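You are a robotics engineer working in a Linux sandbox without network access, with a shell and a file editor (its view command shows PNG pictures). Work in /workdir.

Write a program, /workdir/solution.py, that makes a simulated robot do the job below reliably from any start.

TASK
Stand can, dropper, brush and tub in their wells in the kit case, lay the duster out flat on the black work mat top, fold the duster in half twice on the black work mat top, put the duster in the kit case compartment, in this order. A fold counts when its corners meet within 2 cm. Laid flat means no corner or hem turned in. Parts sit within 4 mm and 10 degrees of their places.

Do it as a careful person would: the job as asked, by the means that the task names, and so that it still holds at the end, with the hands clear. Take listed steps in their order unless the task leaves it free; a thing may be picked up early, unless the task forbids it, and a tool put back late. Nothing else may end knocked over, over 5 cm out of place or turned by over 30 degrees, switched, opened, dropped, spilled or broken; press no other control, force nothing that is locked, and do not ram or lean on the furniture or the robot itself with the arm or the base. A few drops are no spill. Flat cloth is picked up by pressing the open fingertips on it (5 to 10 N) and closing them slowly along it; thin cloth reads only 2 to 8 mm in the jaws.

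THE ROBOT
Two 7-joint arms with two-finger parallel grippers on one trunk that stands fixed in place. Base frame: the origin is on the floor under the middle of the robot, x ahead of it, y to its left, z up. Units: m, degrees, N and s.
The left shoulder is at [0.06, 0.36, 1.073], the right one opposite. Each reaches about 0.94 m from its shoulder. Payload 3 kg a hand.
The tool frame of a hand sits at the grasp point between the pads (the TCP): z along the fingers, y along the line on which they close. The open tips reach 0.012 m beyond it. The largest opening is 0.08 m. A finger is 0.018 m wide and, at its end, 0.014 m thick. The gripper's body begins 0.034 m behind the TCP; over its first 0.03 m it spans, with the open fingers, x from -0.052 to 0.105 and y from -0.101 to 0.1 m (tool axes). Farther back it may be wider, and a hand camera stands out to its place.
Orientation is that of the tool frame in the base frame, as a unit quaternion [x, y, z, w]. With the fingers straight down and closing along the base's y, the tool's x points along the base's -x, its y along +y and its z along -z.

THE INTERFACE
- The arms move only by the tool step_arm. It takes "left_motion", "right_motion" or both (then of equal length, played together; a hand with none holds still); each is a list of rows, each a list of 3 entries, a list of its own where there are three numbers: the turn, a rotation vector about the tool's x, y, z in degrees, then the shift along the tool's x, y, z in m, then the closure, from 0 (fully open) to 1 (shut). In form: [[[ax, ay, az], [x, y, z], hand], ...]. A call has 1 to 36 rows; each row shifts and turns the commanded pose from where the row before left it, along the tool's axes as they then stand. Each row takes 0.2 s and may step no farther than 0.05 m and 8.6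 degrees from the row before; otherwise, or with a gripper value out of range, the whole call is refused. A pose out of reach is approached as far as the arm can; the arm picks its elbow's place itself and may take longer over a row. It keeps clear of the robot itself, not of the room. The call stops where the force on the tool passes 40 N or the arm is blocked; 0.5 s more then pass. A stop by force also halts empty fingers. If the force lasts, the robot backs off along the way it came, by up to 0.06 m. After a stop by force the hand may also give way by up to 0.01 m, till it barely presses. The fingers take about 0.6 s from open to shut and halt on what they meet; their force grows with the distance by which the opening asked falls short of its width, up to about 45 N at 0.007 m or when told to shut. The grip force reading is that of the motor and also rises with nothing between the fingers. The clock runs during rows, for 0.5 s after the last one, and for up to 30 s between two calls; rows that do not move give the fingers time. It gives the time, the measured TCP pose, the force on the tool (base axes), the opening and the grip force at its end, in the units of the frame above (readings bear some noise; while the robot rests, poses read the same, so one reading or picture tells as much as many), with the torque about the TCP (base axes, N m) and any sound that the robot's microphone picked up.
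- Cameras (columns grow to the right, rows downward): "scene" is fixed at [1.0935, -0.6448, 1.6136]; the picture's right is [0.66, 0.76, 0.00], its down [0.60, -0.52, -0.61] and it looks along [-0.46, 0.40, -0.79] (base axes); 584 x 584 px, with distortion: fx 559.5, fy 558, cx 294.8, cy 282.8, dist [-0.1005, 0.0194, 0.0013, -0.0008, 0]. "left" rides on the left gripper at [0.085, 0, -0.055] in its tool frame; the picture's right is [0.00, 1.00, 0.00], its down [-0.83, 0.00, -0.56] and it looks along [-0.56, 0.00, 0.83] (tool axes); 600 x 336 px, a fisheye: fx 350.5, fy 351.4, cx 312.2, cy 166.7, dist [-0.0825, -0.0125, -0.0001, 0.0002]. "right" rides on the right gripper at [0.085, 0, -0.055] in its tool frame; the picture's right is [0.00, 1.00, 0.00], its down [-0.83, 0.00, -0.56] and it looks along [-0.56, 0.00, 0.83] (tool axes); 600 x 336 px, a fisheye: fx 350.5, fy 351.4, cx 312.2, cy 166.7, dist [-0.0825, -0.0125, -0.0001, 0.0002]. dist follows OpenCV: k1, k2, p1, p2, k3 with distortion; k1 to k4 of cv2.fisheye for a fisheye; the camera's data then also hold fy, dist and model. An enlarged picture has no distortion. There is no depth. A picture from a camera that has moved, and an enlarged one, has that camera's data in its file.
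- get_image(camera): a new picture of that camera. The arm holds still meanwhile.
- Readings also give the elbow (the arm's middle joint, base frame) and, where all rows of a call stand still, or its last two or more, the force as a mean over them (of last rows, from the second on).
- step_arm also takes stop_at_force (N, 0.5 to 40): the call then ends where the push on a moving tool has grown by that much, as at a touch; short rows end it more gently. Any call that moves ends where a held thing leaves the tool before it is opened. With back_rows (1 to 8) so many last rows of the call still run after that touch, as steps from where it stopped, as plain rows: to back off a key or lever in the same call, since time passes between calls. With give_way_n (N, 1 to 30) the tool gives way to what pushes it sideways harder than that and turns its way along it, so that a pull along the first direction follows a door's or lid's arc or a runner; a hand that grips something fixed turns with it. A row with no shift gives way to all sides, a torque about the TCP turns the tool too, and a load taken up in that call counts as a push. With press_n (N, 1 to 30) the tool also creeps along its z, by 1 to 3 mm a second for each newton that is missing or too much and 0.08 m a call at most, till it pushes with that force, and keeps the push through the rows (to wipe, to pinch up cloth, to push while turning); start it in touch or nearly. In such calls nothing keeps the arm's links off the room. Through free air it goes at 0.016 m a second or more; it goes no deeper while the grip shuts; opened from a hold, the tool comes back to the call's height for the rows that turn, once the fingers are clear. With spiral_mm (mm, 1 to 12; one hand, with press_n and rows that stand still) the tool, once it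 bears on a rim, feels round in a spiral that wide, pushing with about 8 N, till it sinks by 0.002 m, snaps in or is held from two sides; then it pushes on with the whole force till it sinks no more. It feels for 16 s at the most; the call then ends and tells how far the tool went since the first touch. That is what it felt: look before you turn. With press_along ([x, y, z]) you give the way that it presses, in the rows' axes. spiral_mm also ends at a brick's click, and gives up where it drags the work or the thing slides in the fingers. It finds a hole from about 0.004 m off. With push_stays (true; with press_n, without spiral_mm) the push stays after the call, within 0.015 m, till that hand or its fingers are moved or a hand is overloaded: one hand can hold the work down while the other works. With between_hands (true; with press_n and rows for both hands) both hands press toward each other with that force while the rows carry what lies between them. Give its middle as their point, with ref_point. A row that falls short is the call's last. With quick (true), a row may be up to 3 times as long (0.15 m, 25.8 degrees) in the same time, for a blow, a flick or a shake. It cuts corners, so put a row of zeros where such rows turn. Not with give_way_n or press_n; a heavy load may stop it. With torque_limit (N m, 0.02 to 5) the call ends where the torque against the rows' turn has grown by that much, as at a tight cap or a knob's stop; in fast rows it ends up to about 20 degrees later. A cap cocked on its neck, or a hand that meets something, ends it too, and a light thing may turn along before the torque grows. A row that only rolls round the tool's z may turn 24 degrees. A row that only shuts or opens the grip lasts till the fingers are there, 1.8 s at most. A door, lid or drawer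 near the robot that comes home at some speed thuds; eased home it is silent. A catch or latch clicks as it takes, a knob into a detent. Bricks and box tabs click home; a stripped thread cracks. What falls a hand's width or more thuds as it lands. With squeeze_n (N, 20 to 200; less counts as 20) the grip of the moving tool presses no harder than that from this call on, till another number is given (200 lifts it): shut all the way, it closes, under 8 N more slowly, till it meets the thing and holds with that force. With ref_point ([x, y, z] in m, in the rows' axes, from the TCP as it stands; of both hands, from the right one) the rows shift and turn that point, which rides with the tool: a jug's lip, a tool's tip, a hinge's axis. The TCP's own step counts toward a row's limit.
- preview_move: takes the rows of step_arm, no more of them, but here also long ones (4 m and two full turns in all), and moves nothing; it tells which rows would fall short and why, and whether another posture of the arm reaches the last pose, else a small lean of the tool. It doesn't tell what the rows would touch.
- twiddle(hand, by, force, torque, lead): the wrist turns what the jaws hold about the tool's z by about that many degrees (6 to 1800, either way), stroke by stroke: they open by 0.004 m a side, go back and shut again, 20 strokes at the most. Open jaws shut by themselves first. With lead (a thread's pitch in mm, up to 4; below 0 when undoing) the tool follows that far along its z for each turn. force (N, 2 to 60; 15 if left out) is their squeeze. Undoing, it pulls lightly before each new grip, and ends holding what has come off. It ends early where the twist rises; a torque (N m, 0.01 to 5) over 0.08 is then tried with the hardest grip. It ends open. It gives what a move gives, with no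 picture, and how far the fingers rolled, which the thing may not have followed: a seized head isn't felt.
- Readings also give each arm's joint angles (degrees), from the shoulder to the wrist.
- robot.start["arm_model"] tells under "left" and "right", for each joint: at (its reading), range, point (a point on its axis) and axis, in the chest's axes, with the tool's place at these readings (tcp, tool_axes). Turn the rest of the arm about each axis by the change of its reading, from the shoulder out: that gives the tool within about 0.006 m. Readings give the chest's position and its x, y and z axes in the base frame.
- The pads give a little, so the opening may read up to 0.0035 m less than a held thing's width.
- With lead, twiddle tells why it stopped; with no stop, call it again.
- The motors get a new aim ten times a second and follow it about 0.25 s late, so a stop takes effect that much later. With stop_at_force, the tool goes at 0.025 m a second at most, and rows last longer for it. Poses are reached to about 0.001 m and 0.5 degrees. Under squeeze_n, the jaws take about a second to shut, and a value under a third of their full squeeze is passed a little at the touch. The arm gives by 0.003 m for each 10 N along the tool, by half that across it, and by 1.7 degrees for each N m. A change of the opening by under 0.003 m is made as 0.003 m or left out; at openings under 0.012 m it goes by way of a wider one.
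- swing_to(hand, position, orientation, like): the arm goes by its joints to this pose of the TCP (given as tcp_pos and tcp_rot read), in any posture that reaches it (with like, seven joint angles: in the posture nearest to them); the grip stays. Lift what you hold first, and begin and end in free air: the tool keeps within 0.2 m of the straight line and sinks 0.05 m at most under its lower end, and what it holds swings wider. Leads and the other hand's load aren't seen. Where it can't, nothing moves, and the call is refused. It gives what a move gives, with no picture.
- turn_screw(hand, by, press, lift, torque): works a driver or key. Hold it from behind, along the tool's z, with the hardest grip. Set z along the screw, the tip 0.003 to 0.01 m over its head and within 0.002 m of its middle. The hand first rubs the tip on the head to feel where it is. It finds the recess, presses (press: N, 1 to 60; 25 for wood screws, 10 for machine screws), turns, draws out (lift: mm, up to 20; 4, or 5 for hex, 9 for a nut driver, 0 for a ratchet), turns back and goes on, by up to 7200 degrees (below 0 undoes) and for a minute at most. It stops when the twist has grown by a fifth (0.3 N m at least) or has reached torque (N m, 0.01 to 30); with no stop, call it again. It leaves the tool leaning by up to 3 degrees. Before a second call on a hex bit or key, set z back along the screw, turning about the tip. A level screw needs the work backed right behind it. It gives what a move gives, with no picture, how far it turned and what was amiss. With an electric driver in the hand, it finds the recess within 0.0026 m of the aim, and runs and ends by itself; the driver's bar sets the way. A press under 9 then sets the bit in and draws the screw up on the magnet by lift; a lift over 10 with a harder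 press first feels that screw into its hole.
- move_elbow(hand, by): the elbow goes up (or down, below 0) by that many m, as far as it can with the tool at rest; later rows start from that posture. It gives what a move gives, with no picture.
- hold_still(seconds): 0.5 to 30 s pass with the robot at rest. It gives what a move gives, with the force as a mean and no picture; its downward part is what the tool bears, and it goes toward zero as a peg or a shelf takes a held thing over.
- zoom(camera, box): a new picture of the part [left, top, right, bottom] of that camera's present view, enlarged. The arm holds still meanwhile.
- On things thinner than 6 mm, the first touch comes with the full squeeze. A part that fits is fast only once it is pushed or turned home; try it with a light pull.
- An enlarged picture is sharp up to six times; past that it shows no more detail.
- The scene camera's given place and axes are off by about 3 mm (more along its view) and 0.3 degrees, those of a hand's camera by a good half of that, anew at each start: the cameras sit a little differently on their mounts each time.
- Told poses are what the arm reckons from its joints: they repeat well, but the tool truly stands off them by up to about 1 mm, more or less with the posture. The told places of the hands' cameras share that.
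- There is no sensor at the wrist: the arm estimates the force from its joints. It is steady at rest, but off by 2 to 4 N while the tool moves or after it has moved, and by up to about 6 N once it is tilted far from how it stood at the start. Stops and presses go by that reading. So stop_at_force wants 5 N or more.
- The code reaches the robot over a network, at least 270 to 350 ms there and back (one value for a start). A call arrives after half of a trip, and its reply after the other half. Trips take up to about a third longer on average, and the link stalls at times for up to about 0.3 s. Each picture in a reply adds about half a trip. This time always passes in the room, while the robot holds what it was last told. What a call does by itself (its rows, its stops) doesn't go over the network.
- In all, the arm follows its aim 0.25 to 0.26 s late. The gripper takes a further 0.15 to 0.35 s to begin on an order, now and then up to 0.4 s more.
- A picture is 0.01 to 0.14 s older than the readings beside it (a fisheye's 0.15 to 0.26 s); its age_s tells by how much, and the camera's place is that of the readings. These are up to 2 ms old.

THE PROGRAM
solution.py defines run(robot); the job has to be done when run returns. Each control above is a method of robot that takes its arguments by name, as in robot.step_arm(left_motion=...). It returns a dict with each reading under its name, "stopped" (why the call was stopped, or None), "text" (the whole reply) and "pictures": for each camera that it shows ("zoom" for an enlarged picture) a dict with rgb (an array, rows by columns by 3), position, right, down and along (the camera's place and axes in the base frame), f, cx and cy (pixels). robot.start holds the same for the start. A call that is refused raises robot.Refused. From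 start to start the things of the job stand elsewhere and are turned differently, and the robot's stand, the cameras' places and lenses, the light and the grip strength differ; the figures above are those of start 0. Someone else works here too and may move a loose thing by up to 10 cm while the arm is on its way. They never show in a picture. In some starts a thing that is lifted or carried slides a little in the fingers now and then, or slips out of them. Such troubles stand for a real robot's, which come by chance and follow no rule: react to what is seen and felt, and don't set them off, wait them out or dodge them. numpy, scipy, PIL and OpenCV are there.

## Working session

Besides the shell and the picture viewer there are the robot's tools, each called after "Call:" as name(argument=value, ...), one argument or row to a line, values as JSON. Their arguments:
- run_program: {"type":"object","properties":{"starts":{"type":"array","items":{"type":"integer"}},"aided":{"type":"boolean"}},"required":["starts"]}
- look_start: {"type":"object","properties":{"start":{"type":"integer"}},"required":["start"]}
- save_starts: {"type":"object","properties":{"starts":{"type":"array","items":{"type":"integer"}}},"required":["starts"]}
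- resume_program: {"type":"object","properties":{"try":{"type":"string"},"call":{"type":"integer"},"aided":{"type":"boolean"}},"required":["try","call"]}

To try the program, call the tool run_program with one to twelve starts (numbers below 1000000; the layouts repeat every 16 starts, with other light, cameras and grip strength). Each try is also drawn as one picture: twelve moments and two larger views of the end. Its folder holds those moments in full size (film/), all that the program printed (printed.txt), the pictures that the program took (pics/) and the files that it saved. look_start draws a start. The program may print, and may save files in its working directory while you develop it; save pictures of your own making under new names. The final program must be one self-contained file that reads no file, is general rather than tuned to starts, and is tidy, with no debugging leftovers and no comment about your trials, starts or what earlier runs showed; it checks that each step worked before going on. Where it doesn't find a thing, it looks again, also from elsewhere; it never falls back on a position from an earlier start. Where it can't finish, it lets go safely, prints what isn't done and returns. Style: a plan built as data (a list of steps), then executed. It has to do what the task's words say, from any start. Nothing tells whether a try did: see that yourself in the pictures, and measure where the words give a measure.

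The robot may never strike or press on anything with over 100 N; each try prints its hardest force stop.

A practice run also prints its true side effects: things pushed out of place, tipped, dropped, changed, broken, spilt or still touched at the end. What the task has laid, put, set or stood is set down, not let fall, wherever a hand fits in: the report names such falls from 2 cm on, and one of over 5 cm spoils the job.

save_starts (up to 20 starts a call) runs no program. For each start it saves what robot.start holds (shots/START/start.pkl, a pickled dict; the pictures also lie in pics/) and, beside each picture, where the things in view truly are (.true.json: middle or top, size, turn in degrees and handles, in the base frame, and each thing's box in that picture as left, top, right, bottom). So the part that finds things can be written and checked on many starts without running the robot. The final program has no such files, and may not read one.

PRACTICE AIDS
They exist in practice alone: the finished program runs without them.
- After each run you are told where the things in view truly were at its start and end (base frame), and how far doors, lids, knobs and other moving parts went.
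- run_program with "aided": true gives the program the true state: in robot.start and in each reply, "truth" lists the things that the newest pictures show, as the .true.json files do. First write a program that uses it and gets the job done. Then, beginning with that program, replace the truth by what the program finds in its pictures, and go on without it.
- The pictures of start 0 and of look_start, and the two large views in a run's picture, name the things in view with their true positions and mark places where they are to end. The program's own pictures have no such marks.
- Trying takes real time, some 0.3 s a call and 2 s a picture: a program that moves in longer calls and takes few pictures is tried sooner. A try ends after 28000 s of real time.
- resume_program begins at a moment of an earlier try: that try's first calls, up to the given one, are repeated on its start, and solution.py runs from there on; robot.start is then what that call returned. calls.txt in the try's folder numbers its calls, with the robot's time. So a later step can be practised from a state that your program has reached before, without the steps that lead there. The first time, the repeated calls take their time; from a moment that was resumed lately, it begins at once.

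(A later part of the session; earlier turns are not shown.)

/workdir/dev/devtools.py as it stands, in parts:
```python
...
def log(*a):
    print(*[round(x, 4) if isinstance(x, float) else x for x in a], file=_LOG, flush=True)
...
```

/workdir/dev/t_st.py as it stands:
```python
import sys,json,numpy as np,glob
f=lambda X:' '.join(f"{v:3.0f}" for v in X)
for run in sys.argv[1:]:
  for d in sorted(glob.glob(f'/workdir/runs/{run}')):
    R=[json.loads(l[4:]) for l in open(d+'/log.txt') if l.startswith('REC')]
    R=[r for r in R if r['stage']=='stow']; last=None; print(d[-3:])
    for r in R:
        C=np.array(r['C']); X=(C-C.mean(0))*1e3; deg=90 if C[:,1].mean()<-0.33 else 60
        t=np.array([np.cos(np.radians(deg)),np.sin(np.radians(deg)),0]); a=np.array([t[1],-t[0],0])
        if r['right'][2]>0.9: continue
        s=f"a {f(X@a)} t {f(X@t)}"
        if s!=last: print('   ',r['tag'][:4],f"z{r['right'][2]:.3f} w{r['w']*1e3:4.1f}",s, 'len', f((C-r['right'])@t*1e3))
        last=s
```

```bash
cd /workdir && python3 dev/t_st.py '1[01]*_start2[67][0-9]' | awk '/^2(68|69|7)/{p=1} p' ; grep -v '^REC' runs/102_start274/log.txt | sed -n '/===== open/,$p' | cut -c1-260 | head -120
```

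```text
268
    play z0.781 w36.8 a   2  -6  -0   4 t   2  -0  -6   4 len 121 119 113 123
    play z0.757 w 8.4 a   2  -6  -0   5 t   2   0  -7   4 len 104 101  95 106
    play z0.766 w 7.2 a   2  -9  -1   7 t  -4   8   1  -5 len 112 123 116 111
    play z0.865 w29.6 a   2  -9  -1   7 t  -3   7  -0  -4 len 134 144 137 133
    play z0.762 w 0.0 a   1 -10  -2   9 t  -3   7   0  -5 len  30  40  33  28
    play z0.761 w 0.0 a   2 -10  -2  10 t  -3   7   1  -5 len  29  39  33  27
    play z0.858 w 0.0 a   2 -10  -2   8 t  -3   7   1  -4 len  28  38  32  27
269
    play z0.781 w37.0 a  -0  -7   2   5 t   3   0  -6   3 len 123 120 114 122
    play z0.757 w10.7 a  -0  -7   1   5 t   4   1  -7   2 len 108 105  97 106
    play z0.765 w10.5 a  -1  -6   1   5 t  -2   3   2  -2 len 114 119 118 114
    play z0.864 w29.5 a  -1  -6   1   5 t  -2   4   3  -5 len 130 136 135 127
    play z0.762 w 0.0 a  -1  -6   1   7 t  -2   3   3  -5 len  35  40  40  32
    play z0.761 w 0.0 a  -1  -6  -0   8 t  -3   4   4  -5 len  34  40  40  32
    play z0.859 w 0.0 a  -1  -6   1   7 t  -2   3   3  -5 len  34  39  39  31
270
    play z0.781 w37.1 a  -5  -6   3   8 t   6   2  -7  -1 len 132 128 120 125
    play z0.757 w 7.7 a  -5  -6   2   8 t   6   2  -6  -3 len 113 109 101 104
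    play z0.765 w 3.2 a  -8  -4   4   8 t   4   4  -1  -6 len 118 118 113 108
    play z0.864 w29.8 a  -8  -4   4   8 t   4   3  -2  -5 len 133 132 127 124
    play z0.762 w 0.0 a  -8  -5   3  11 t   4   3  -2  -6 len  41  40  35  31
    play z0.859 w 0.0 a  -9  -5   3  10 t   4   3  -2  -5 len  41  40  35  32
271
    play z0.782 w36.9 a  -1  -5   1   5 t   5  -1  -8   4 len 125 119 112 124
    play z0.757 w 3.9 a   0  -5   0   5 t   4   0  -8   4 len 102  97  89 101
    play z0.765 w 3.6 a   1  -4  -4   5 t   2  -3  -4   5 len 107 103 102 110
    play z0.865 w29.7 a   1  -4  -4   5 t   2  -2  -3   3 len 129 125 124 130
    play z0.762 w 0.0 a   2  -4  -4   7 t   2  -2  -2   2 len  42  38  38  42
    play z0.761 w 0.0 a   1  -4  -4   7 t   2  -2  -3   2 len  42  38  37  42
    play z0.860 w 0.0 a   1  -4  -4   8 t   2  -2  -3   2 len  41  37  36  41
272
    play z0.782 w37.5 a  -3  -2  -0   4 t   2   2  -8   4 len 118 119 108 120
    play z0.759 w37.5 a  -2  -2  -0   4 t   2   2  -8   4 len 118 119 108 121
    play z0.758 w 8.8 a  -3  -1  -1   5 t   2   2  -7   3 len  91  92  82  92
    play z0.770 w 3.5 a  -4  -1   1   4 t  -2   9  -3  -2 len 105 116 104 105
    play z0.865 w30.0 a  -4  -2   0   5 t  -4  10  -2  -4 len 121 135 123 121
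    play z0.763 w 0.0 a  -3  -2  -0   6 t  -3  10  -1  -4 len  28  41  30  27
    play z0.762 w 0.0 a  -4  -3   0   6 t  -4   9  -2  -4 len  28  41  30  28
    play z0.860 w 0.0 a  -3  -2   1   6 t  -4  10  -2  -4 len  26  40  28  26
273
    play z0.782 w36.9 a -10  -2   5   7 t  14  -8 -10   3 len 132 110 108 121
    play z0.757 w 6.3 a -10  -2   5   7 t  15  -7 -10   1 len 114  92  89 100
    play z0.767 w 3.2 a -10  -4   3  10 t  14  -1  -2 -11 len 115 100  99  90
    play z0.864 w29.5 a -10  -4   3  11 t  14  -1  -2 -10 len 136 121 120 112
    play z0.762 w 0.0 a -10  -4   3  12 t  14  -1  -2 -10 len  42  27  26  18
    play z0.859 w 0.0 a -10  -4   2  12 t  14  -2  -3 -10 len  40  25  24  17
274
275
    play z0.782 w36.7 a  -1  -5   0   6 t   3   0  -5   2 len 128 125 120 127
    play z0.758 w 9.9 a  -1  -4  -0   5 t   3   1  -4   0 len 113 111 106 110
    play z0.765 w 9.4 a  -4  -3   1   7 t   3   3   2  -7 len 116 116 115 107
    play z0.865 w30.4 a  -4  -3   1   7 t   3   2   1  -7 len 135 134 133 125
    play z0.762 w 0.0 a  -5  -4   0   8 t   3   3   2  -7 len  40  40  39  30
    play z0.859 w 0.0 a  -5  -3   1   8 t   3   3   2  -7 len  39  39  38  30
276
    play z0.782 w37.2 a  -2  -4   0   6 t   1   2  -6   2 len 117 118 110 118
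    play z0.757 w 9.6 a  -1  -4  -0   5 t   2   2  -6   2 len 101 101  93 101
    play z0.765 w 9.0 a  -2  -6  -1   8 t  -1   8  -0  -7 len 114 123 115 108
    play z0.864 w30.1 a  -2  -5  -0   8 t  -2   9   1  -7 len 131 142 134 126
    play z0.762 w 0.0 a  -2  -6  -1   9 t  -2   9   1  -8 len  26  37  29  20
    play z0.762 w 0.0 a  -3  -7  -1   9 t  -2   9   0  -8 len  27  38  29  21
    play z0.859 w 0.0 a  -2  -5  -0   9 t  -2   9   1  -7 len  25  36  28  20
277
    play z0.782 w37.1 a  -1  -3  -1   5 t   1   2  -6   2 len 123 124 116 124
    play z0.758 w10.1 a  -0  -3  -1   4 t   2   2  -5   1 len 104 105  98 103
    play z0.765 w 9.5 a  -1  -2   1   4 t  -2   6  -3  -2 len 113 121 112 113
    play z0.865 w30.4 a  -1  -2   1   3 t  -2   7  -3  -3 len 130 139 129 129
    play z0.762 w 0.0 a  -2  -3   0   5 t  -2   8  -3  -4 len  32  41  31  30
    play z0.762 w 0.0 a  -2  -2   1   5 t  -1   8  -2  -4 len  33  42  32  30
    play z0.860 w 0.0 a  -2  -3   0   4 t  -2   8  -3  -4 len  32  41  31  30
278
    play z0.781 w36.9 a  -3  -4   2   6 t   3  -0  -7   4 len 119 115 109 120
    play z0.757 w 7.8 a  -3  -5   3   5 t   3   1  -5   2 len 112 110 104 111
    play z0.767 w 7.2 a   0  -9  -4  12 t  -4   9   5 -10 len 106 118 114 100
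    play z0.864 w29.9 a  -0  -8  -4  13 t  -4   9   4  -9 len 127 140 135 122
    play z0.762 w 0.0 a   0  -9  -5  12 t  -3   9   4  -9 len  28  40  35  22
    play z0.761 w 0.0 a   1  -9  -5  12 t  -4   8   4  -9 len  28  40  36  23
    play z0.859 w 0.0 a  -0  -9  -4  13 t  -4   9   4  -9 len  28  40  35  23
279
    play z0.781 w37.0 a   2  -8   0   5 t   3  -0  -6   3 len 120 117 111 120
    play z0.757 w 8.9 a   3  -7  -0   5 t   4   1  -7   2 len 102 100  91 100
    play z0.766 w 7.9 a   2  -8  -0   7 t  -1   5   2  -5 len 113 119 116 109
    play z0.864 w30.0 a   2  -8  -0   7 t  -2   4   2  -4 len 131 137 135 129
    play z0.762 w 0.0 a   1  -9  -1   8 t  -2   4   2  -5 len  39  45  43  36
    play z0.761 w 0.0 a   2  -9  -1   7 t  -2   4   2  -5 len  39  45  43  36
    play z0.859 w 0.0 a   2  -8  -0   8 t  -1   4   2  -4 len  39  44  42  36
===== open the duster out on the mat call 96
#97 t=170.8 real=325 l1   | l [0.3998,0.48,1.0497] F[-0.3,-1.5,-1.2] w0.0801 g0.0 J[-1,-34,-17,153,-11,60,-55] R0.04 T-0.21
#98 t=173.0 real=327 r6   | r [0.451,-0.448,1.0198] F[0.0,-0.1,-0.1] w0.0798 g0.1 J[2,-23,-14,150,-8,52,-6] R-0.37 T-0.19
#99 get_image camera=scene
#100 t=178.6 real=334 l17,r17   | l [0.5192,0.503,1.0407] F[0.2,-1.3,0.2] w0.039 g0.1 J[11,-11,-28,134,-6,56,-103] R0.0 T0.08 | r [0.495,0.1519,1.1351] F[-0.5,-0.6,0.7] w0.0396 g0.2 J[33,22,21,80,-8,78,54] R0.3 T-0.09
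#101 zoom camera=right,box=[177, 19, 445, 287]
#102 t=183.6 real=341 l17,r17   | l [0.6222,0.2017,0.7872] F[0.8,-1.4,0.6] w0.0249 g0.0 J[28,35,-11,116,-9,34,-65] R-0.12 T-0.05 | r [0.6155,0.0526,0.7869] F[-1.1,-1.3,1.5] w0.0396 g0.1 J[14,49,23,97,-13,31,-49] R0.26 T0.05
#103 t=185.5 real=346 l4,r4,stop_at_force=7   | l [0.6201,0.2025,0.7627] F[1.1,-1.3,1.1] w0.0249 g0.1 J[28,38,-10,115,-9,32,-65] R-0.49 T0.08 | r [0.6159,0.0527,0.7622] F[-0.5,-0.1,1.4] w0.0396 g0.1 J[15,51,22,96,-14,30,-48] R0.26 T0.02
#104 t=191.8 real=376 l14,r14,press_n=7,press_along=[-0.0006546968421528868, 0.003307369529201125, 0.9999943163232691]   | l [0.6218,0.2033,0.76] F[1.4,-2.1,7.0] w0.0027 g30.1 J[27,38,-10,114,-9,32,-65] R-0.49 T0.22 | r [0.6162,0.0547,0.7592] F[-0.4,-0.1,6.6] 
#105 t=193.5 real=385 l4,r4   | l [0.6299,0.2032,0.8154] F[1.7,-3.0,-1.3] w0.0027 g29.9 J[27,32,-10,114,-10,39,-66] R-0.6 T0.15 | r [0.6258,0.054,0.8169] F[-0.4,-0.4,1.2] w0.0024 g29.9 J[13,46,24,96,-12,35,-49] R0.41 T-0.03
#106 t=195.9 real=397 l7,r7   | l [0.6186,0.1958,1.0193] F[1.4,-4.6,-2.8] w0.0027 g29.7 J[22,9,-5,115,1,56,-75] R0.0 T0.12 | r [0.6178,-0.0359,1.0193] F[0.2,0.6,0.8] w0.0024 g30.2 J[7,21,26,100,-10,61,-53] R-0.1 T0.03
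#107 t=198.2 real=406 l7,r7   | l [0.5686,-0.0184,1.0297] F[1.0,-2.0,-0.9] w0.0027 g29.8 J[33,17,4,102,-1,61,-52] R0.05 T0.07 | r [0.5678,-0.2502,1.0305] F[-0.8,1.6,0.6] w0.0024 g30.4 J[-7,-2,19,128,1,54,-78] R-0.21 T0.16
#108 t=202.3 real=427 l15,r15   | l [0.7977,-0.0178,0.7959] F[-0.4,-4.3,0.3] w0.0027 g30.5 J[33,65,-8,64,-12,30,-50] R15.72 T0.15 | r [0.7968,-0.2502,0.794] F[-1.0,0.2,-0.9] w0.0024 g30.2 J[4,50,3,95,-25,12,-61] R-15.43 T0.09
#109 t=206.4 real=435 l11,r11   | l [0.7985,-0.0173,0.8967] F[-1.1,-2.1,1.4] w0.0402 g0.1 J[33,54,-7,69,-12,36,-52] R15.72 T0.00 | r [0.7966,-0.2513,0.894] F[-1.3,0.0,0.1] w0.0402 g0.0 J[0,38,8,99,-23,20,-64] R-15.39 T-0.03
#110 t=210.7 real=440 l17,r17   | l [0.5191,0.2501,1.0373] F[1.7,-2.0,-1.1] w0.0402 g0.0 J[21,-11,-7,136,-2,55,-76] R0.0 T0.06 | r [0.5378,-0.1447,1.128] F[-0.6,-0.7,0.2] w0.0402 g0.0 J[10,-7,14,118,2,68,23] R0.15 T-0.06
#111 zoom camera=right,box=[177, 16, 447, 286]
   JUDGE 1 0 0.643 118 {'name': 'duster', 'centre': [0.763, -0.143, 0.747], 'corners': [[0.836, -0.276, 0.745], [0.836, -0.024, 0.745], [0.737, -0.015, 0.743], [0.623, -0.245, 0.743]], 'top_z': 0.764, 'own_corners': [[0.79, -0.017, 0.743], [0.793, -0.278, 0.74
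===== recover open the duster out on the mat call 111
#112 hold_still seconds=0.5
#113 t=214.3 real=446 l3,r3   | l [0.5191,0.2502,1.0402] F[0.3,-1.4,0.3] w0.0402 g0.0 J[21,-11,-7,136,-2,55,-75] R0.0 T0.17 | r [0.5589,-0.1552,1.1327] F[-1.8,-0.4,1.1] w0.0402 g0.0 J[9,-4,13,113,1,70,22] R-0.07 T0.14
#114 zoom camera=right,box=[178, 19, 447, 288]
   JUDGE 0 0 0.643 124 {'name': 'duster', 'centre': [0.763, -0.143, 0.747], 'corners': [[0.836, -0.276, 0.745], [0.836, -0.024, 0.745], [0.737, -0.015, 0.743], [0.623, -0.245, 0.743]], 'top_z': 0.764, 'own_corners': [[0.79, -0.017, 0.743], [0.793, -0.278, 0.74
===== open the duster out on the mat call 114
#115 t=216.7 real=450 l3,r3   | l [0.5201,0.2502,1.0403] F[1.7,-0.9,-0.7] w0.0402 g0.0 J[21,-11,-7,136,-2,55,-75] R0.0 T0.19 | r [0.5588,-0.1554,1.1305] F[-0.8,-0.2,0.8] w0.0402 g0.0 J[9,-4,13,114,1,69,22] R-0.07 T0.07
#116 zoom camera=right,box=[177, 16, 448, 286]
#117 t=221.3 real=457 l14,r14 STOP row 14 (left hand): the force on the tool passed its limit at 66 N (the readings are from after the stop); the commanded pose is now the measured one  | l [0.7568,-0.0357,0.8005] F[1.9,-0.5,0.3] w0.0402 g0.1 J[14,71,11,57,61,
    extra {'stops so far': '1, the hardest at 66 N'}
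TROUBLE stopped in row 14 (left hand): the force on the tool passed its limit at 66 N (the readings are from after the stop); the commanded pose is now the measured one
===== recover open the duster out on the mat call 117
#118 hold_still seconds=0.5
#119 t=226.7 real=464 l15,r15   | l [0.5215,0.2549,1.0362] F[1.6,-1.6,-0.8] w0.0402 g0.0 J[18,-10,-6,136,0,55,-77] R-0.1 T0.07 | r [0.5597,-0.1556,1.1318] F[-1.3,-0.2,0.6] w0.0402 g0.1 J[9,-4,13,114,1,70,21] R0.15 T0.08
    extra {'stops so far': '1, the hardest at 66 N'}
#120 zoom camera=right,box=[176, 18, 445, 287]
   JUDGE 0 0 0.644 123 {'name': 'duster', 'centre': [0.763, -0.143, 0.747], 'corners': [[0.836, -0.276, 0.745], [0.836, -0.024, 0.745], [0.737, -0.015, 0.743], [0.623, -0.245, 0.743]], 'top_z': 0.764, 'own_corners': [[0.79, -0.017, 0.743], [0.793, -0.278, 0.74
===== open the duster out on the mat call 120
#121 t=229.1 real=468 l3,r3   | l [0.5202,0.2497,1.04] F[-0.1,-2.3,-1.7] w0.0402 g0.1 J[18,-11,-5,135,-1,55,-76] R-0.05 T0.15 | r [0.5592,-0.1562,1.1311] F[-0.9,-0.8,1.0] w0.0402 g0.1 J[9,-4,13,114,1,70,22] R-0.15 T0.04
    extra {'stops so far': '1, the hardest at 66 N'}
#122 zoom camera=right,box=[178, 18, 448, 288]
#123 t=233.7 real=474 l14,r14 STOP row 14 (left hand): the force on the tool passed its limit at 40 N (the readings are from after the stop); the commanded pose is now the measured one  | l [0.755,-0.0318,0.8046] F[2.0,-2.0,2.0] w0.0402 g0.2 J[12,72,12,54,59,6
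    extra {'stops so far': '2, the hardest at 66 N'}
TROUBLE stopped in row 14 (left hand): the force on the tool passed its limit at 40 N (the readings are from after the stop); the commanded pose is now the measured one
===== recover open the duster out on the mat call 123
#124 hold_still seconds=0.5
#125 t=239.2 real=481 l15,r15   | l [0.5196,0.2508,1.0379] F[0.8,-0.9,-2.3] w0.0402 g0.2 J[18,-11,-5,136,-1,54,-76] R0.21 T0.07 | r [0.5593,-0.1567,1.1316] F[-0.3,-0.5,-0.1] w0.0402 g0.0 J[9,-4,12,114,1,70,22] R-0.07 T-0.01
    extra {'stops so far': '2, the hardest at 66 N'}
#126 zoom camera=right,box=[178, 19, 448, 289]
   JUDGE 0 0 0.643 124 {'name': 'duster', 'centre': [0.763, -0.143, 0.747], 'corners': [[0.836, -0.276, 0.745], [0.836, -0.024, 0.745], [0.737, -0.015, 0.743], [0.623, -0.245, 0.743]], 'top_z': 0.764, 'own_corners': [[0.79, -0.017, 0.743], [0.793, -0.278, 0.74
===== open the duster out on the mat call 126
#127 t=241.4 real=485 l3,r3   | l [0.5202,0.2488,1.041] F[1.3,-1.9,-0.7] w0.0402 g0.1 J[18,-11,-4,135,-1,56,-76] R-0.05 T0.23 | r [0.5592,-0.1557,1.1318] F[-0.4,-0.9,-0.3] w0.0402 g0.1 J[9,-4,13,114,1,70,22] R-0.07 T-0.06
    extra {'stops so far': '2, the hardest at 66 N'}
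#128 zoom camera=right,box=[177, 16, 447, 286]
#129 t=246.0 real=491 l14,r14 STOP row 14 (left hand): the force on the tool passed its limit at 40 N (the readings are from after the stop); the commanded pose is now the measured one  | l [0.7547,-0.0346,0.8058] F[2.4,0.1,-1.4] w0.0402 g0.0 J[12,72,12,55,59,
    extra {'stops so far': '3, the hardest at 66 N'}
TROUBLE stopped in row 14 (left hand): the force on the tool passed its limit at 40 N (the readings are from after the stop); the commanded pose is now the measured one
===== recover open the duster out on the mat call 129
#130 hold_still seconds=0.5
#131 t=251.4 real=497 l15,r15   | l [0.5184,0.2499,1.0384] F[0.9,-1.1,-1.1] w0.0402 g0.0 J[17,-11,-4,136,-1,54,-76] R0.16 T0.18 | r [0.5594,-0.1564,1.1313] F[0.2,-1.7,0.8] w0.0402 g0.0 J[10,-4,12,114,1,70,22] R-0.07 T-0.01
    extra {'stops so far': '3, the hardest at 66 N'}
#132 zoom camera=right,box=[179, 18, 449, 288]
   JUDGE 0 0 0.643 123 {'name': 'duster', 'centre': [0.763, -0.143, 0.747], 'corners': [[0.836, -0.276, 0.745], [0.836, -0.024, 0.745], [0.737, -0.015, 0.743], [0.623, -0.245, 0.743]], 'top_z': 0.764, 'own_corners': [[0.79, -0.017, 0.743], [0.793, -0.278, 0.74
===== open the duster out on the mat call 132
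#133 t=253.6 real=501 l3,r3   | l [0.5195,0.2497,1.0401] F[-1.0,-2.1,-0.3] w0.0402 g0.2 J[17,-11,-3,136,-1,55,-76] R0.05 T0.10 | r [0.5574,-0.1545,1.1318] F[-0.5,-0.1,-0.1] w0.0402 g0.0 J[10,-4,12,114,1,70,22] R-0.07 T0.10
    extra {'stops so far': '3, the hardest at 66 N'}
#134 zoom camera=right,box=[177, 16, 446, 286]
#135 t=258.2 real=507 l14,r14 STOP row 14 (left hand): the force on the tool passed its limit at 40 N (the readings are from after the stop); the commanded pose is now the measured one  | l [0.7558,-0.0323,0.8056] F[1.7,-1.2,-1.2] w0.0402 g0.0 J[12,72,13,55,59
    extra {'stops so far': '4, the hardest at 66 N'}
TROUBLE stopped in row 14 (left hand): the force on the tool passed its limit at 40 N (the readings are from after the stop); the commanded pose is now the measured one
===== recover open the duster out on the mat call 135
#136 hold_still seconds=0.5
#137 t=263.7 real=512 l15,r15   | l [0.5189,0.2501,1.0387] F[1.1,-0.9,0.4] w0.0402 g0.1 J[14,-11,-1,136,0,55,-76] R0.05 T0.14 | r [0.5591,-0.1565,1.1324] F[-1.1,-0.6,0.4] w0.0402 g0.1 J[10,-4,12,114,1,70,21] R0.15 T-0.13
    extra {'stops so far': '4, the hardest at 66 N'}
#138 zoom camera=right,box=[177, 18, 446, 287]
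   JUDGE 0 0 0.643 127 {'name': 'duster', 'centre': [0.763, -0.143, 0.747], 'corners': [[0.836, -0.276, 0.745], [0.836, -0.024, 0.745], [0.737, -0.015, 0.743], [0.623, -0.245, 0.743]], 'top_z': 0.764, 'own_corners': [[0.79, -0.017, 0.743], [0.793, -0.278, 0.74
===== open the duster out on the mat call 138
#139 t=266.2 real=516 l3,r3   | l [0.52,0.2495,1.0401] F[0.6,-0.9,-0.5] w0.0402 g0.2 J[14,-11,0,136,0,55,-76] R0.1 T0.09 | r [0.559,-0.1554,1.1315] F[-0.6,0.4,0.0] w0.0402 g0.1 J[10,-4,12,114,1,70,22] R-0.15 T0.04
    extra {'stops so far': '4, the hardest at 66 N'}
#140 zoom camera=right,box=[178, 18, 448, 288]
#141 t=270.7 real=522 l14,r14 STOP row 14 (left hand): the force on the tool passed its limit at 40 N (the readings are from after the stop); the commanded pose is now the measured one  | l [0.7548,-0.0342,0.806] F[3.1,-0.9,0.7] w0.0402 g0.0 J[10,72,16,55,56,6
    extra {'stops so far': '5, the hardest at 66 N'}
TROUBLE stopped in row 14 (left hand): the force on the tool passed its limit at 40 N (the readings are from after the stop); the commanded pose is now the measured one
===== recover open the duster out on the mat call 141
#142 hold_still seconds=0.5
#143 t=276.0 real=527 l15,r15   | l [0.5201,0.2497,1.0394] F[1.8,-1.0,-0.9] w0.0402 g0.1 J[12,-11,2,136,1,55,-77] R-0.05 T0.20 | r [0.5597,-0.1558,1.1316] F[-0.6,-0.5,0.7] w0.0402 g0.1 J[10,-4,12,114,1,70,22] R0.07 T0.07
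    extra {'stops so far': '5, the hardest at 66 N'}
#144 zoom camera=right,box=[177, 16, 447, 286]
   JUDGE 0 0 0.643 121 {'name': 'duster', 'centre': [0.763, -0.143, 0.747], 'corners': [[0.836, -0.276, 0.745], [0.836, -0.024, 0.745], [0.737, -0.015, 0.743], [0.623, -0.245, 0.743]], 'top_z': 0.764, 'own_corners': [[0.79, -0.017, 0.743], [0.793, -0.278, 0.74
===== open the duster out on the mat call 144
#145 t=278.2 real=531 l3,r3   | l [0.5203,0.2498,1.0402] F[-0.2,-1.0,0.1] w0.0402 g0.1 J[12,-11,2,135,0,55,-76] R0.0 T0.09 | r [0.5582,-0.1559,1.1311] F[-1.2,0.3,-0.6] w0.0402 g0.1 J[10,-4,12,114,1,70,21] R-0.22 T0.07
    extra {'stops so far': '5, the hardest at 66 N'}
#146 zoom camera=right,box=[178, 20, 447, 289]
#147 t=282.8 real=537 l14,r14 STOP row 14 (left hand): the force on the tool passed its limit at 40 N (the readings are from after the stop); the commanded pose is now the measured one  | l [0.7551,-0.0361,0.8053] F[2.2,-4.9,6.4] w0.0402 g0.0 J[10,73,18,55,54,
    extra {'stops so far': '6, the hardest at 66 N'}
TROUBLE stopped in row 14 (left hand): the force on the tool passed its limit at 40 N (the readings are from after the stop); the commanded pose is now the measured one
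===== recover open the duster out on the mat call 147
#148 hold_still seconds=0.5
#149 t=288.3 real=542 l15,r15   | l [0.5201,0.2512,1.0396] F[1.5,-0.9,0.1] w0.0402 g0.0 J[9,-11,4,136,2,55,-78] R-0.0 T0.17 | r [0.5587,-0.1554,1.1314] F[-0.1,-0.5,0.9] w0.0402 g0.1 J[10,-4,12,114,1,70,22] R0.07 T-0.05
    extra {'stops so far': '6, the hardest at 66 N'}
#150 zoom camera=right,box=[177, 18, 447, 288]
   JUDGE 0 0 0.644 124 {'name': 'duster', 'centre': [0.763, -0.143, 0.747], 'corners': [[0.836, -0.276, 0.745], [0.836, -0.024, 0.745], [0.737, -0.015, 0.743], [0.623, -0.245, 0.743]], 'top_z': 0.764, 'own_corners': [[0.79, -0.017, 0.743], [0.793, -0.278, 0.74
#151 t=290.4 real=545 l1   | l [0.5202,0.2509,1.0392] F[0.7,-2.1,-0.9] w0.0501 g0.1 J[9,-11,4,136,1,55,-77] R-0.05 T0.08
    extra {'stops so far': '6, the hardest at 66 N'}
#152 t=293.0 real=548 l7   | l [0.4499,0.4797,1.0498] F[0.4,-2.9,1.0] w0.0801 g0.1 J[-9,-23,-8,146,-4,57,-59] R-0.07 T-0.30
    extra {'stops so far': '6, the hardest at 66 N'}
#153 t=294.6 real=550 r1   | r [0.5589,-0.1556,1.1314] F[-0.1,-0.3,-0.4] w0.0504 g0.1 J[10,-4,12,114,1,70,22] R0.07 T-0.09
    extra {'stops so far': '6, the hardest at 66 N'}
#154 t=296.9 real=553 r7   | r [0.5011,-0.4508,1.0197] F[-0.6,0.2,0.3] w0.0801 g0.1 J[-4,-13,-8,141,-2,52,-10] R-0.07 T-0.05
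    extra {'stops so far': '6, the hardest at 66 N'}
```

View /workdir/runs/102_start274/film.png

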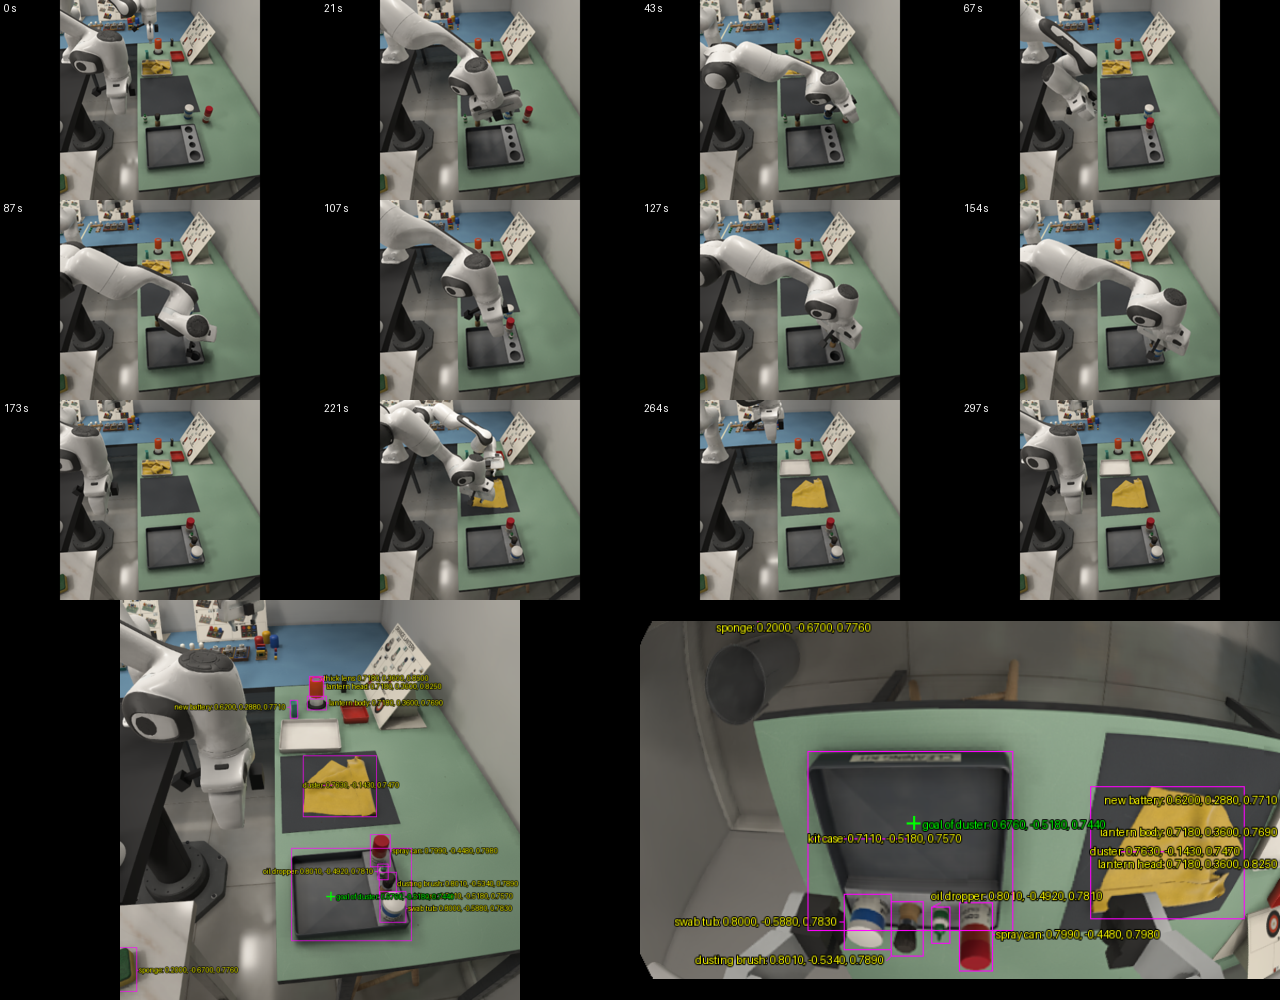

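```bash
cd /workdir && grep -v '^REC' runs/102_start273/log.txt | sed -n '/===== fold the duster once/,/===== put/p' | cut -c1-330; grep '^REC' runs/102_start273/log.txt | grep 'again' | cut -c1-420; sed -n 1,140p src/30_arms.py; ls runs/102_start273/pics | tail -14
```

```text
===== fold the duster once call 265
#266 t=572.5 real=1049 l18,r18   | l [0.748,-0.0086,0.7793] F[-0.2,-0.2,0.6] w0.04 g0.1 J[13,68,24,60,-20,54,-55] R-0.13 T-0.06 | r [0.7528,-0.2353,0.7791] F[-1.4,0.2,-1.3] w0.04 g0.0 J[12,50,-2,87,2,43,-82] R0.16 T0.18
#267 t=574.2 real=1052 l4,r4,stop_at_force=7   | l [0.7489,-0.0096,0.7579] F[0.2,-1.7,2.1] w0.04 g0.0 J[14,70,23,57,-20,54,-55] R-0.15 T0.00 | r [0.7537,-0.2362,0.7575] F[-1.1,-0.5,-0.4] w0.04 g0.1 J[11,53,-1,86,2,41,-82] R-0.16 T0.25
#268 t=578.3 real=1063 l14,r14,press_n=7,press_along=[0.05582584500395046, 0.004160936925445512, 0.9984318512715314]   | l [0.7496,-0.0103,0.756] F[-2.2,-0.7,6.7] w0.0022 g32.2 J[14,71,23,57,-20,53,-55] R0.17 T-0.32 | r [0.7544,-0.2358,0.7559] F[-1.6,1.3,7.7] w0.0022 g27.3 J[11,53,-1,86,2,41,-82] R-0.16 T0.15
#269 t=580.6 real=1072 l7,r7   | l [0.7491,-0.0099,0.8959] F[-0.8,-1.3,0.3] w0.0022 g32.5 J[12,56,25,62,-18,62,-54] R-0.04 T-0.20 | r [0.7531,-0.236,0.8959] F[-1.6,0.6,-0.5] w0.0022 g26.8 J[11,38,-1,89,1,52,-82] R-0.06 T0.37
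#270 t=583.0 real=1081 l6,r6   | l [0.848,-0.0597,0.8944] F[0.3,1.1,1.9] w0.0022 g31.8 J[14,69,23,55,-30,19,-70] R23.68 T0.03 | r [0.7768,-0.274,0.897] F[-1.7,1.8,-2.6] w0.0022 g27.4 J[15,37,-8,95,-1,37,-60] R-7.92 T0.31
#271 t=586.6 real=1093 l14,r14   | l [0.7209,-0.0127,0.7615] F[-0.6,-1.4,2.4] w0.0022 g31.3 J[10,61,24,80,-28,32,-68] R7.74 T-0.14 | r [0.6449,-0.2263,0.7605] F[0.2,1.1,0.1] w0.0022 g28.0 J[24,38,-10,121,-2,11,-52] R-7.82 T0.19
#272 t=589.8 real=1102 l11,r11   | l [0.706,-0.0076,0.8613] F[-0.6,-1.4,2.0] w0.0301 g0.0 J[6,47,28,90,-25,36,-68] R7.8 T-0.12 | r [0.6296,-0.2209,0.8604] F[-1.1,-0.5,-1.1] w0.0301 g0.1 J[28,23,-13,127,-5,21,-50] R-7.81 T0.25
#273 t=593.9 real=1107 l14,r14   | l [0.5191,0.2487,1.0406] F[-1.4,-0.8,1.8] w0.0402 g0.1 J[-22,-13,34,135,9,56,-83] R-0.05 T-0.22 | r [0.5904,-0.1475,1.1282] F[-1.4,-0.1,-1.8] w0.0402 g0.1 J[34,2,-12,108,0,70,22] R0.0 T0.18
#274 zoom camera=right,box=[176, 16, 447, 286]
   JUDGE 3 3 0.499 102 {'name': 'duster', 'centre': [0.733, -0.143, 0.744], 'corners': [[0.744, -0.289, 0.746], [0.844, -0.039, 0.743], [0.719, 0.004, 0.753], [0.621, -0.245, 0.754]], 'top_z': 0.754, 'own_corners': [[0.844, -0.039, 0.743], [0.744, -0.289, 0.746], [0.742, -0.289, 0.743], [0.837, -0.037, 0.743]], 'lies_open': 0.53
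===== fold the duster again call 274
#275 t=597.2 real=1112 r9   | r [0.8026,-0.1697,0.8397] F[-0.4,-0.5,-1.4] w0.08 g0.2 J[22,57,-12,65,12,59,9] R-0.15 T0.00
#276 zoom camera=right,box=[192, 8, 440, 255]
#277 t=604.5 real=1122 l29,r29   | l [0.6837,-0.1262,0.7843] F[-1.1,0.3,0.9] w0.0582 g0.1 J[25,60,16,76,-41,28,44] R-0.08 T-0.00 | r [0.7918,-0.1655,0.7812] F[-1.4,-1.1,0.1] w0.06 g0.0 J[7,74,14,42,-6,76,-143] R0.11 T0.10
#278 t=606.2 real=1125 l4,r4,stop_at_force=7   | l [0.6837,-0.1256,0.7614] F[-1.0,0.3,2.4] w0.0582 g0.0 J[26,63,15,75,-41,26,43] R-0.08 T0.03 | r [0.7931,-0.1658,0.76] F[-1.5,-0.6,0.2] w0.06 g0.1 J[8,77,14,38,-6,76,-144] R-0.05 T0.22
#279 t=616.5 real=1164 l18,r18,press_n=7,press_along=[0.3014095888765821, 0.0017683967891914984, 0.9534931213732198]   | l [0.6851,-0.1261,0.7583] F[1.0,-1.5,6.5] w0.0034 g30.2 J[26,64,15,74,-41,26,44] R-0.04 T-0.13 | r [0.7951,-0.1665,0.7561] F[-3.1,-1.1,6.9] w0.004 g14.0 J[8,80,14,33,-6,78,-144] R-0.25 T0.11
#280 t=617.8 real=1170 l2,r2   | l [0.6685,-0.1191,0.7923] F[2.5,-2.5,1.3] w0.0034 g29.5 J[26,56,15,82,-41,26,45] R0.16 T-0.21 | r [0.7789,-0.1603,0.7917] F[-4.4,0.6,-1.7] w0.004 g13.5 J[6,67,15,53,-6,72,-143] R-0.17 T0.09
#281 get_image camera=right
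#282 t=620.1 real=1184 l5,r5   | l [0.6693,-0.1208,0.8973] F[5.5,-1.9,1.4] w0.0034 g29.5 J[23,45,20,87,-36,32,41] R-0.17 T-0.04 | r [0.7814,-0.1605,0.8966] F[-6.3,0.3,-1.7] w0.004 g14.4 J[5,59,16,53,-6,80,-142] R-0.16 T0.18
#283 t=622.0 real=1191 l5,r5   | l [0.7215,-0.036,0.8956] F[5.3,-3.2,3.1] w0.0033 g29.7 J[25,44,10,87,-48,36,36] R12.15 T0.14 | r [0.8254,-0.096,0.8944] F[-6.1,1.8,-1.4] w0.004 g14.7 J[3,62,22,53,4,61,-137] R-12.67 T0.16
#284 t=625.8 real=1204 l15,r15   | l [0.6278,-0.1922,0.7661] F[5.7,-1.5,1.8] w0.0034 g29.5 J[42,64,8,68,-52,42,51] R12.44 T0.02 | r [0.731,-0.2518,0.7657] F[-4.7,3.1,-0.3] w0.004 g14.4 J[-16,52,24,95,9,37,-156] R-12.86 T-0.02
#285 get_image camera=left
#286 get_image camera=right
#287 t=629.8 real=1219 l11,r11   | l [0.6083,-0.2209,0.8636] F[0.8,0.2,0.1] w0.0399 g0.0 J[43,55,11,70,-48,50,47] R12.47 T0.01 | r [0.7137,-0.2834,0.8662] F[-1.9,-0.3,-2.1] w0.0399 g0.1 J[-23,38,28,103,11,43,-156] R-12.91 T0.19
#288 t=635.6 real=1223 l25,r25   | l [0.5188,0.2508,1.0381] F[-0.4,-1.7,1.1] w0.0399 g0.0 J[0,-11,13,136,4,54,-79] R0.16 T-0.17 | r [0.5909,-0.1493,1.1293] F[-1.0,0.0,-1.5] w0.0399 g0.1 J[4,2,18,108,-1,70,22] R0.07 T0.11
#289 zoom camera=right,box=[178, 16, 448, 286]
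   JUDGE 4 4 0.257 129 {'name': 'duster', 'centre': [0.691, -0.18, 0.747], 'corners': [[0.712, -0.27, 0.756], [0.785, -0.157, 0.743], [0.663, -0.094, 0.743], [0.608, -0.199, 0.754]], 'top_z': 0.771, 'own_corners': [[0.785, -0.157, 0.743], [0.777, -0.168, 0.743], [0.772, -0.162, 0.745], [0.776, -0.139, 0.745]], 'lies_open': 0.27}
===== put the duster in the compartment call 289
REC {"stage": "fold the duster again", "tag": "lift", "C": [[0.808, -0.07, 0.743], [0.748, -0.239, 0.743], [0.75, -0.241, 0.745], [0.814, -0.076, 0.743]], "left": [0.6685, -0.1191, 0.7923], "right": [0.7789, -0.1603, 0.7917], "seen": [0.0035574511792318226, 0.0027970799348110377, 0.17637557807447862]}
REC {"stage": "fold the duster again", "tag": "draped", "hand": "left", "r": false, "C": [[0.779, -0.137, 0.745], [0.775, -0.16, 0.745], [0.78, -0.166, 0.743], [0.788, -0.154, 0.743]], "left": [0.6278, -0.1922, 0.7661], "right": [0.731, -0.2518, 0.7657]}
REC {"stage": "fold the duster again", "tag": "draped", "hand": "right", "r": false, "C": [[0.779, -0.137, 0.745], [0.775, -0.16, 0.745], [0.78, -0.166, 0.743], [0.788, -0.154, 0.743]], "left": [0.6278, -0.1922, 0.7661], "right": [0.731, -0.2518, 0.7657]}
REC {"stage": "fold the duster again", "tag": "done", "aim": 4, "got": 4, "C": [[0.776, -0.139, 0.745], [0.772, -0.162, 0.745], [0.777, -0.168, 0.743], [0.785, -0.157, 0.743]], "Q": [[0.66422, -0.0953, 0.745], [0.61227, -0.20591, 0.745], [0.71823, -0.27442, 0.745], [0.78349, -0.15866, 0.745]], "n": 289}


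# ---------------------------------------------------------------- the arms

class Trouble(Exception):
    """A step did not go as planned."""


DOWN = Rotation.from_quat([0, 1, 0, 0])
FULL_OPENING = 0.08
SHOULDERS = {"left": np.array([0.06, 0.36, 1.073]), "right": np.array([0.06, -0.36, 1.073])}
LENS = np.array([0.085, 0.0, -0.055])       # a hand camera's place in the tool frame


@dataclass(frozen=True, eq=False)
class Pose:
    """A hand's pose. At yaw 0 the jaws close along y; `lean` tilts the fingers toward +x and +y (degrees)."""
    at: np.ndarray
    yaw: float
    lean: tuple = (0.0, 0.0)
    opening: float = 0.0

    @property
    def turn(self):
        tilt = Rotation.from_rotvec(np.cross([*self.lean[:2], 0.0], UP), degrees=True)
        return tilt * Rotation.from_euler("z", self.yaw, degrees=True) * DOWN

    @property
    def pointing(self):
        return self.turn.apply(UP)

    def turned_to(self, turn):
        """This pose with another orientation, its yaw counted on from the present one."""
        pointing = turn.apply(UP)
        lean = unit(pointing[:2]) * np.degrees(np.arccos(np.clip(-pointing[2], -1, 1)))
        extra = (turn.inv() * replace(self, lean=lean).turn).as_rotvec(degrees=True)[2]
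        return replace(self, yaw=self.yaw + extra, lean=lean)

    def tipped(self, old, new):
        """This pose turned the shortest way that takes one direction to another."""
        return self.turned_to(Rotation.align_vectors([new], [old])[0] * self.turn)

    def shifted(self, by):
        return replace(self, at=self.at + np.asarray(by, float))

    def raised_to(self, z):
        return replace(self, at=np.r_[self.at[:2], z])

    def opened(self, opening):
        return replace(self, opening=opening)

    def toward(self, other, share):
        def mix(a, b):
            return np.add(a, share * np.subtract(b, a))
        return Pose(mix(self.at, other.at), mix(self.yaw, other.yaw), mix(self.lean[:2], other.lean[:2]),
                    mix(self.opening, other.opening))

    def degrees_to(self, other):
        return np.linalg.norm([other.yaw - self.yaw, *np.subtract(other.lean[:2], self.lean[:2])])


def looking_at(target, distance, yaw, lean=(0.0, 0.0), opening=FULL_OPENING):
    """The pose whose camera has a target at that distance, in the part of its picture free of the fingers."""
    pose = Pose(np.asarray(target, float), yaw, lean, opening)
    sight = np.array([-np.sin(np.radians(28)), 0.0, np.cos(np.radians(28))])
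    return pose.shifted(-pose.turn.apply(LENS + distance * sight))


def reach_left(hand, pose):
    """How much farther the arm could stretch at a pose."""
    pointing = pose.pointing
    to_shoulder = SHOULDERS[hand] - (pose.at - 0.207 * pointing)
    along = to_shoulder @ pointing
    return 0.708 - np.hypot(along, np.linalg.norm(to_shoulder - along * pointing) - 0.088)


class Arms:
    """Moves the hands through poses and keeps their last readings."""

    def __init__(self, robot):
        self.robot = robot
        self.pose = {hand: Pose(np.zeros(3), 0.0, opening=robot.start[hand + "_width"]) for hand in SHOULDERS}
        self.read(robot.start)

    def read(self, reply):
        self.reply = reply
        for hand, pose in self.pose.items():
            pose = pose.turned_to(Rotation.from_quat(reply[hand + "_tcp_rot"]))
            self.pose[hand] = replace(pose, at=np.array(reply[hand + "_tcp_pos"], float))

    def width(self, hand):
        return self.reply[hand + "_width"]

    def rows(self, hand, poses):
        rows = []
        for a, b in zip([self.pose[hand], *poses], poses):
            back = a.turn.inv()
            rows.append([(back * b.turn).as_rotvec(degrees=True).tolist(), back.apply(b.at - a.at).tolist(),
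                         float(np.clip(1 - b.opening / FULL_OPENING, 0, 1))])
        return rows

    def between(self, ways, step, degrees):
        """Fill in poses so that no row is longer than `step` or turns more than `degrees`."""
        filled = {hand: [self.pose[hand]] for hand in ways}
        for goals in zip(*ways.values()):
            legs = [(poses[-1], goal) for poses, goal in zip(filled.values(), goals)]
            count = int(max(max(np.linalg.norm(b.at - a.at) / step, a.degrees_to(b) / degrees) for a, b in legs)) + 1
            for poses, (a, b) in zip(filled.values(), legs):
                poses += [a.toward(b, (k + 1) / count) for k in range(count)]
        return {hand: poses[1:] for hand, poses in filled.items()}

    def play(self, ways, step=0.04, **options):
        """Lead each hand through its list of poses; tells why the motion was stopped, if it was."""
        filled = self.between(ways, step, 7.5)
        for first in range(0, len(next(iter(filled.values()))), 36):
            batch = {hand: poses[first:first + 36] for hand, poses in filled.items()}
            reply = self.robot.step_arm(**{hand + "_motion": self.rows(hand, poses) for hand, poses in batch.items()},
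                                        **options)
            self.pose.update({hand: poses[-1] for hand, poses in batch.items()})
            self.read(reply)
            if reply["stopped"]:
                return reply["stopped"]
            for hand, poses in batch.items():
                if "press_n" not in options and np.linalg.norm(self.pose[hand].at - poses[-1].at) > 0.014:
                    return f"the {hand} arm fell short"
        return None

    def move(self, ways, step=0.04, **options):
        """As `play`, where nothing should stop the hands."""
        stopped = self.play(ways, step, **options)
        if stopped:
            raise Trouble(stopped)

    def unwind(self, hand):
        """Bring an arm whose shoulder has wound up back to a plain posture. The hand must be high, in free air."""
        joints, pose = self.reply[hand + "_joint angles"], self.pose[hand]
        if max(abs(joints[0]), abs(joints[2])) > 55:
            with suppress(self.robot.Refused):
                self.read(self.robot.swing_to(hand=hand, position=pose.at.tolist(), orientation=pose.turn.as_quat().tolist(),
                                              like=[0, 0, 0, 120, 0, 60, float(pose.yaw)]))
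325_right.json
325_right.png
329_left.json
329_left.png
330_right.json
330_right.png
333_zoom.json
333_zoom.png
342_zoom.json
342_zoom.png
348_zoom.json
348_zoom.png
350_zoom.json
350_zoom.png
```

```bash
cd /workdir && cat > dev/t_bias.py <<'EOF'
import json,glob,numpy as np
rows=[]
for d in sorted(glob.glob('/workdir/runs/10[12]_start*')):
    try: R=[json.loads(l[4:]) for l in open(d+'/log.txt') if l.startswith('REC')]
    except: continue
    f=[r for r in R if r.get('tag')=='done' and r['aim']==4 and r['got']==4]; e=[r for r in R if r.get('tag')=='done' and r['aim']==5]
    if f and e: rows.append((d[-3:],np.array(f[-1]['C']),np.array(e[0]['C'])))
def h(a): return np.array([np.cos(np.radians(a)),np.sin(np.radians(a)),0])
def md(C): return max(np.linalg.norm(p-q) for p in C for q in C)*1e3
def pd(C): return max(np.linalg.norm(C[i]-C[j]) for i,j in((0,1),(2,3),(0,3),(1,2)))*1e3
print([r[0] for r in rows])
for dt,da in((0,0),(2,0),(4,0),(6,0),(0,-3),(0,-5),(3,-3),(4,-5)):
    out=[]
    for n,F,E in rows:
        F=F.copy();E=E.copy()
        F[[0,3]]+=(dt*h(60)+da*h(-30))/1e3; E[[0,3]]+=(dt*h(90)+da*h(0))/1e3
        out.append((md(F),md(E),pd(F),pd(E)))
    o=np.array(out); print(dt,da,'mean',o.mean(0).round(1),'>20',(o>20).sum(0),'either',(o[:,:2].max(1)>20).sum(), 'pair either',(o[:,2:].max(1)>20).sum())
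    if dt==da==0: print(o.round().astype(int).T)
EOF
python3 dev/t_bias.py
```

```text
['258', '259', '260', '261', '262', '263', '264', '265', '266', '267', '268', '269', '270', '271', '272', '273', '275', '276', '277', '278', '279']
0 0 mean [14.8 18.8 13.7 14.9] >20 [3 7 2 3] either 9 pair either 4
[[18 24 12 15 21 10 15 15 13 17 11 12 15 13 13 29 11 10 10 12 13]
 [34 15 13 13 16 26 27 17 15 12 20 14 19 11 16 32 15 21 11 28 17]
 [18 23 12 14 17 10 15 14 13 15 11 11 15 12 13 23  9 10 10 12 10]
 [23 14 11  8 14 16 19 11 11 12 16  9 19 11 14 32 15 12 11 21 12]]
2 0 mean [16.  18.2 15.  14.5] >20 [3 5 2 3] either 7 pair either 4
4 0 mean [17.5 17.7 16.7 14.3] >20 [4 5 4 2] either 7 pair either 4
6 0 mean [19.2 17.5 18.5 14.2] >20 [6 5 5 2] either 8 pair either 5
0 -3 mean [14.1 17.1 13.4 14.1] >20 [2 5 2 2] either 6 pair either 3
0 -5 mean [14.6 16.3 13.4 13.7] >20 [2 5 2 2] either 6 pair either 3
3 -3 mean [16.3 16.2 15.4 13.5] >20 [2 5 2 2] either 6 pair either 3
4 -5 mean [17.7 15.2 16.2 13.3] >20 [4 5 3 2] either 6 pair either 3
```

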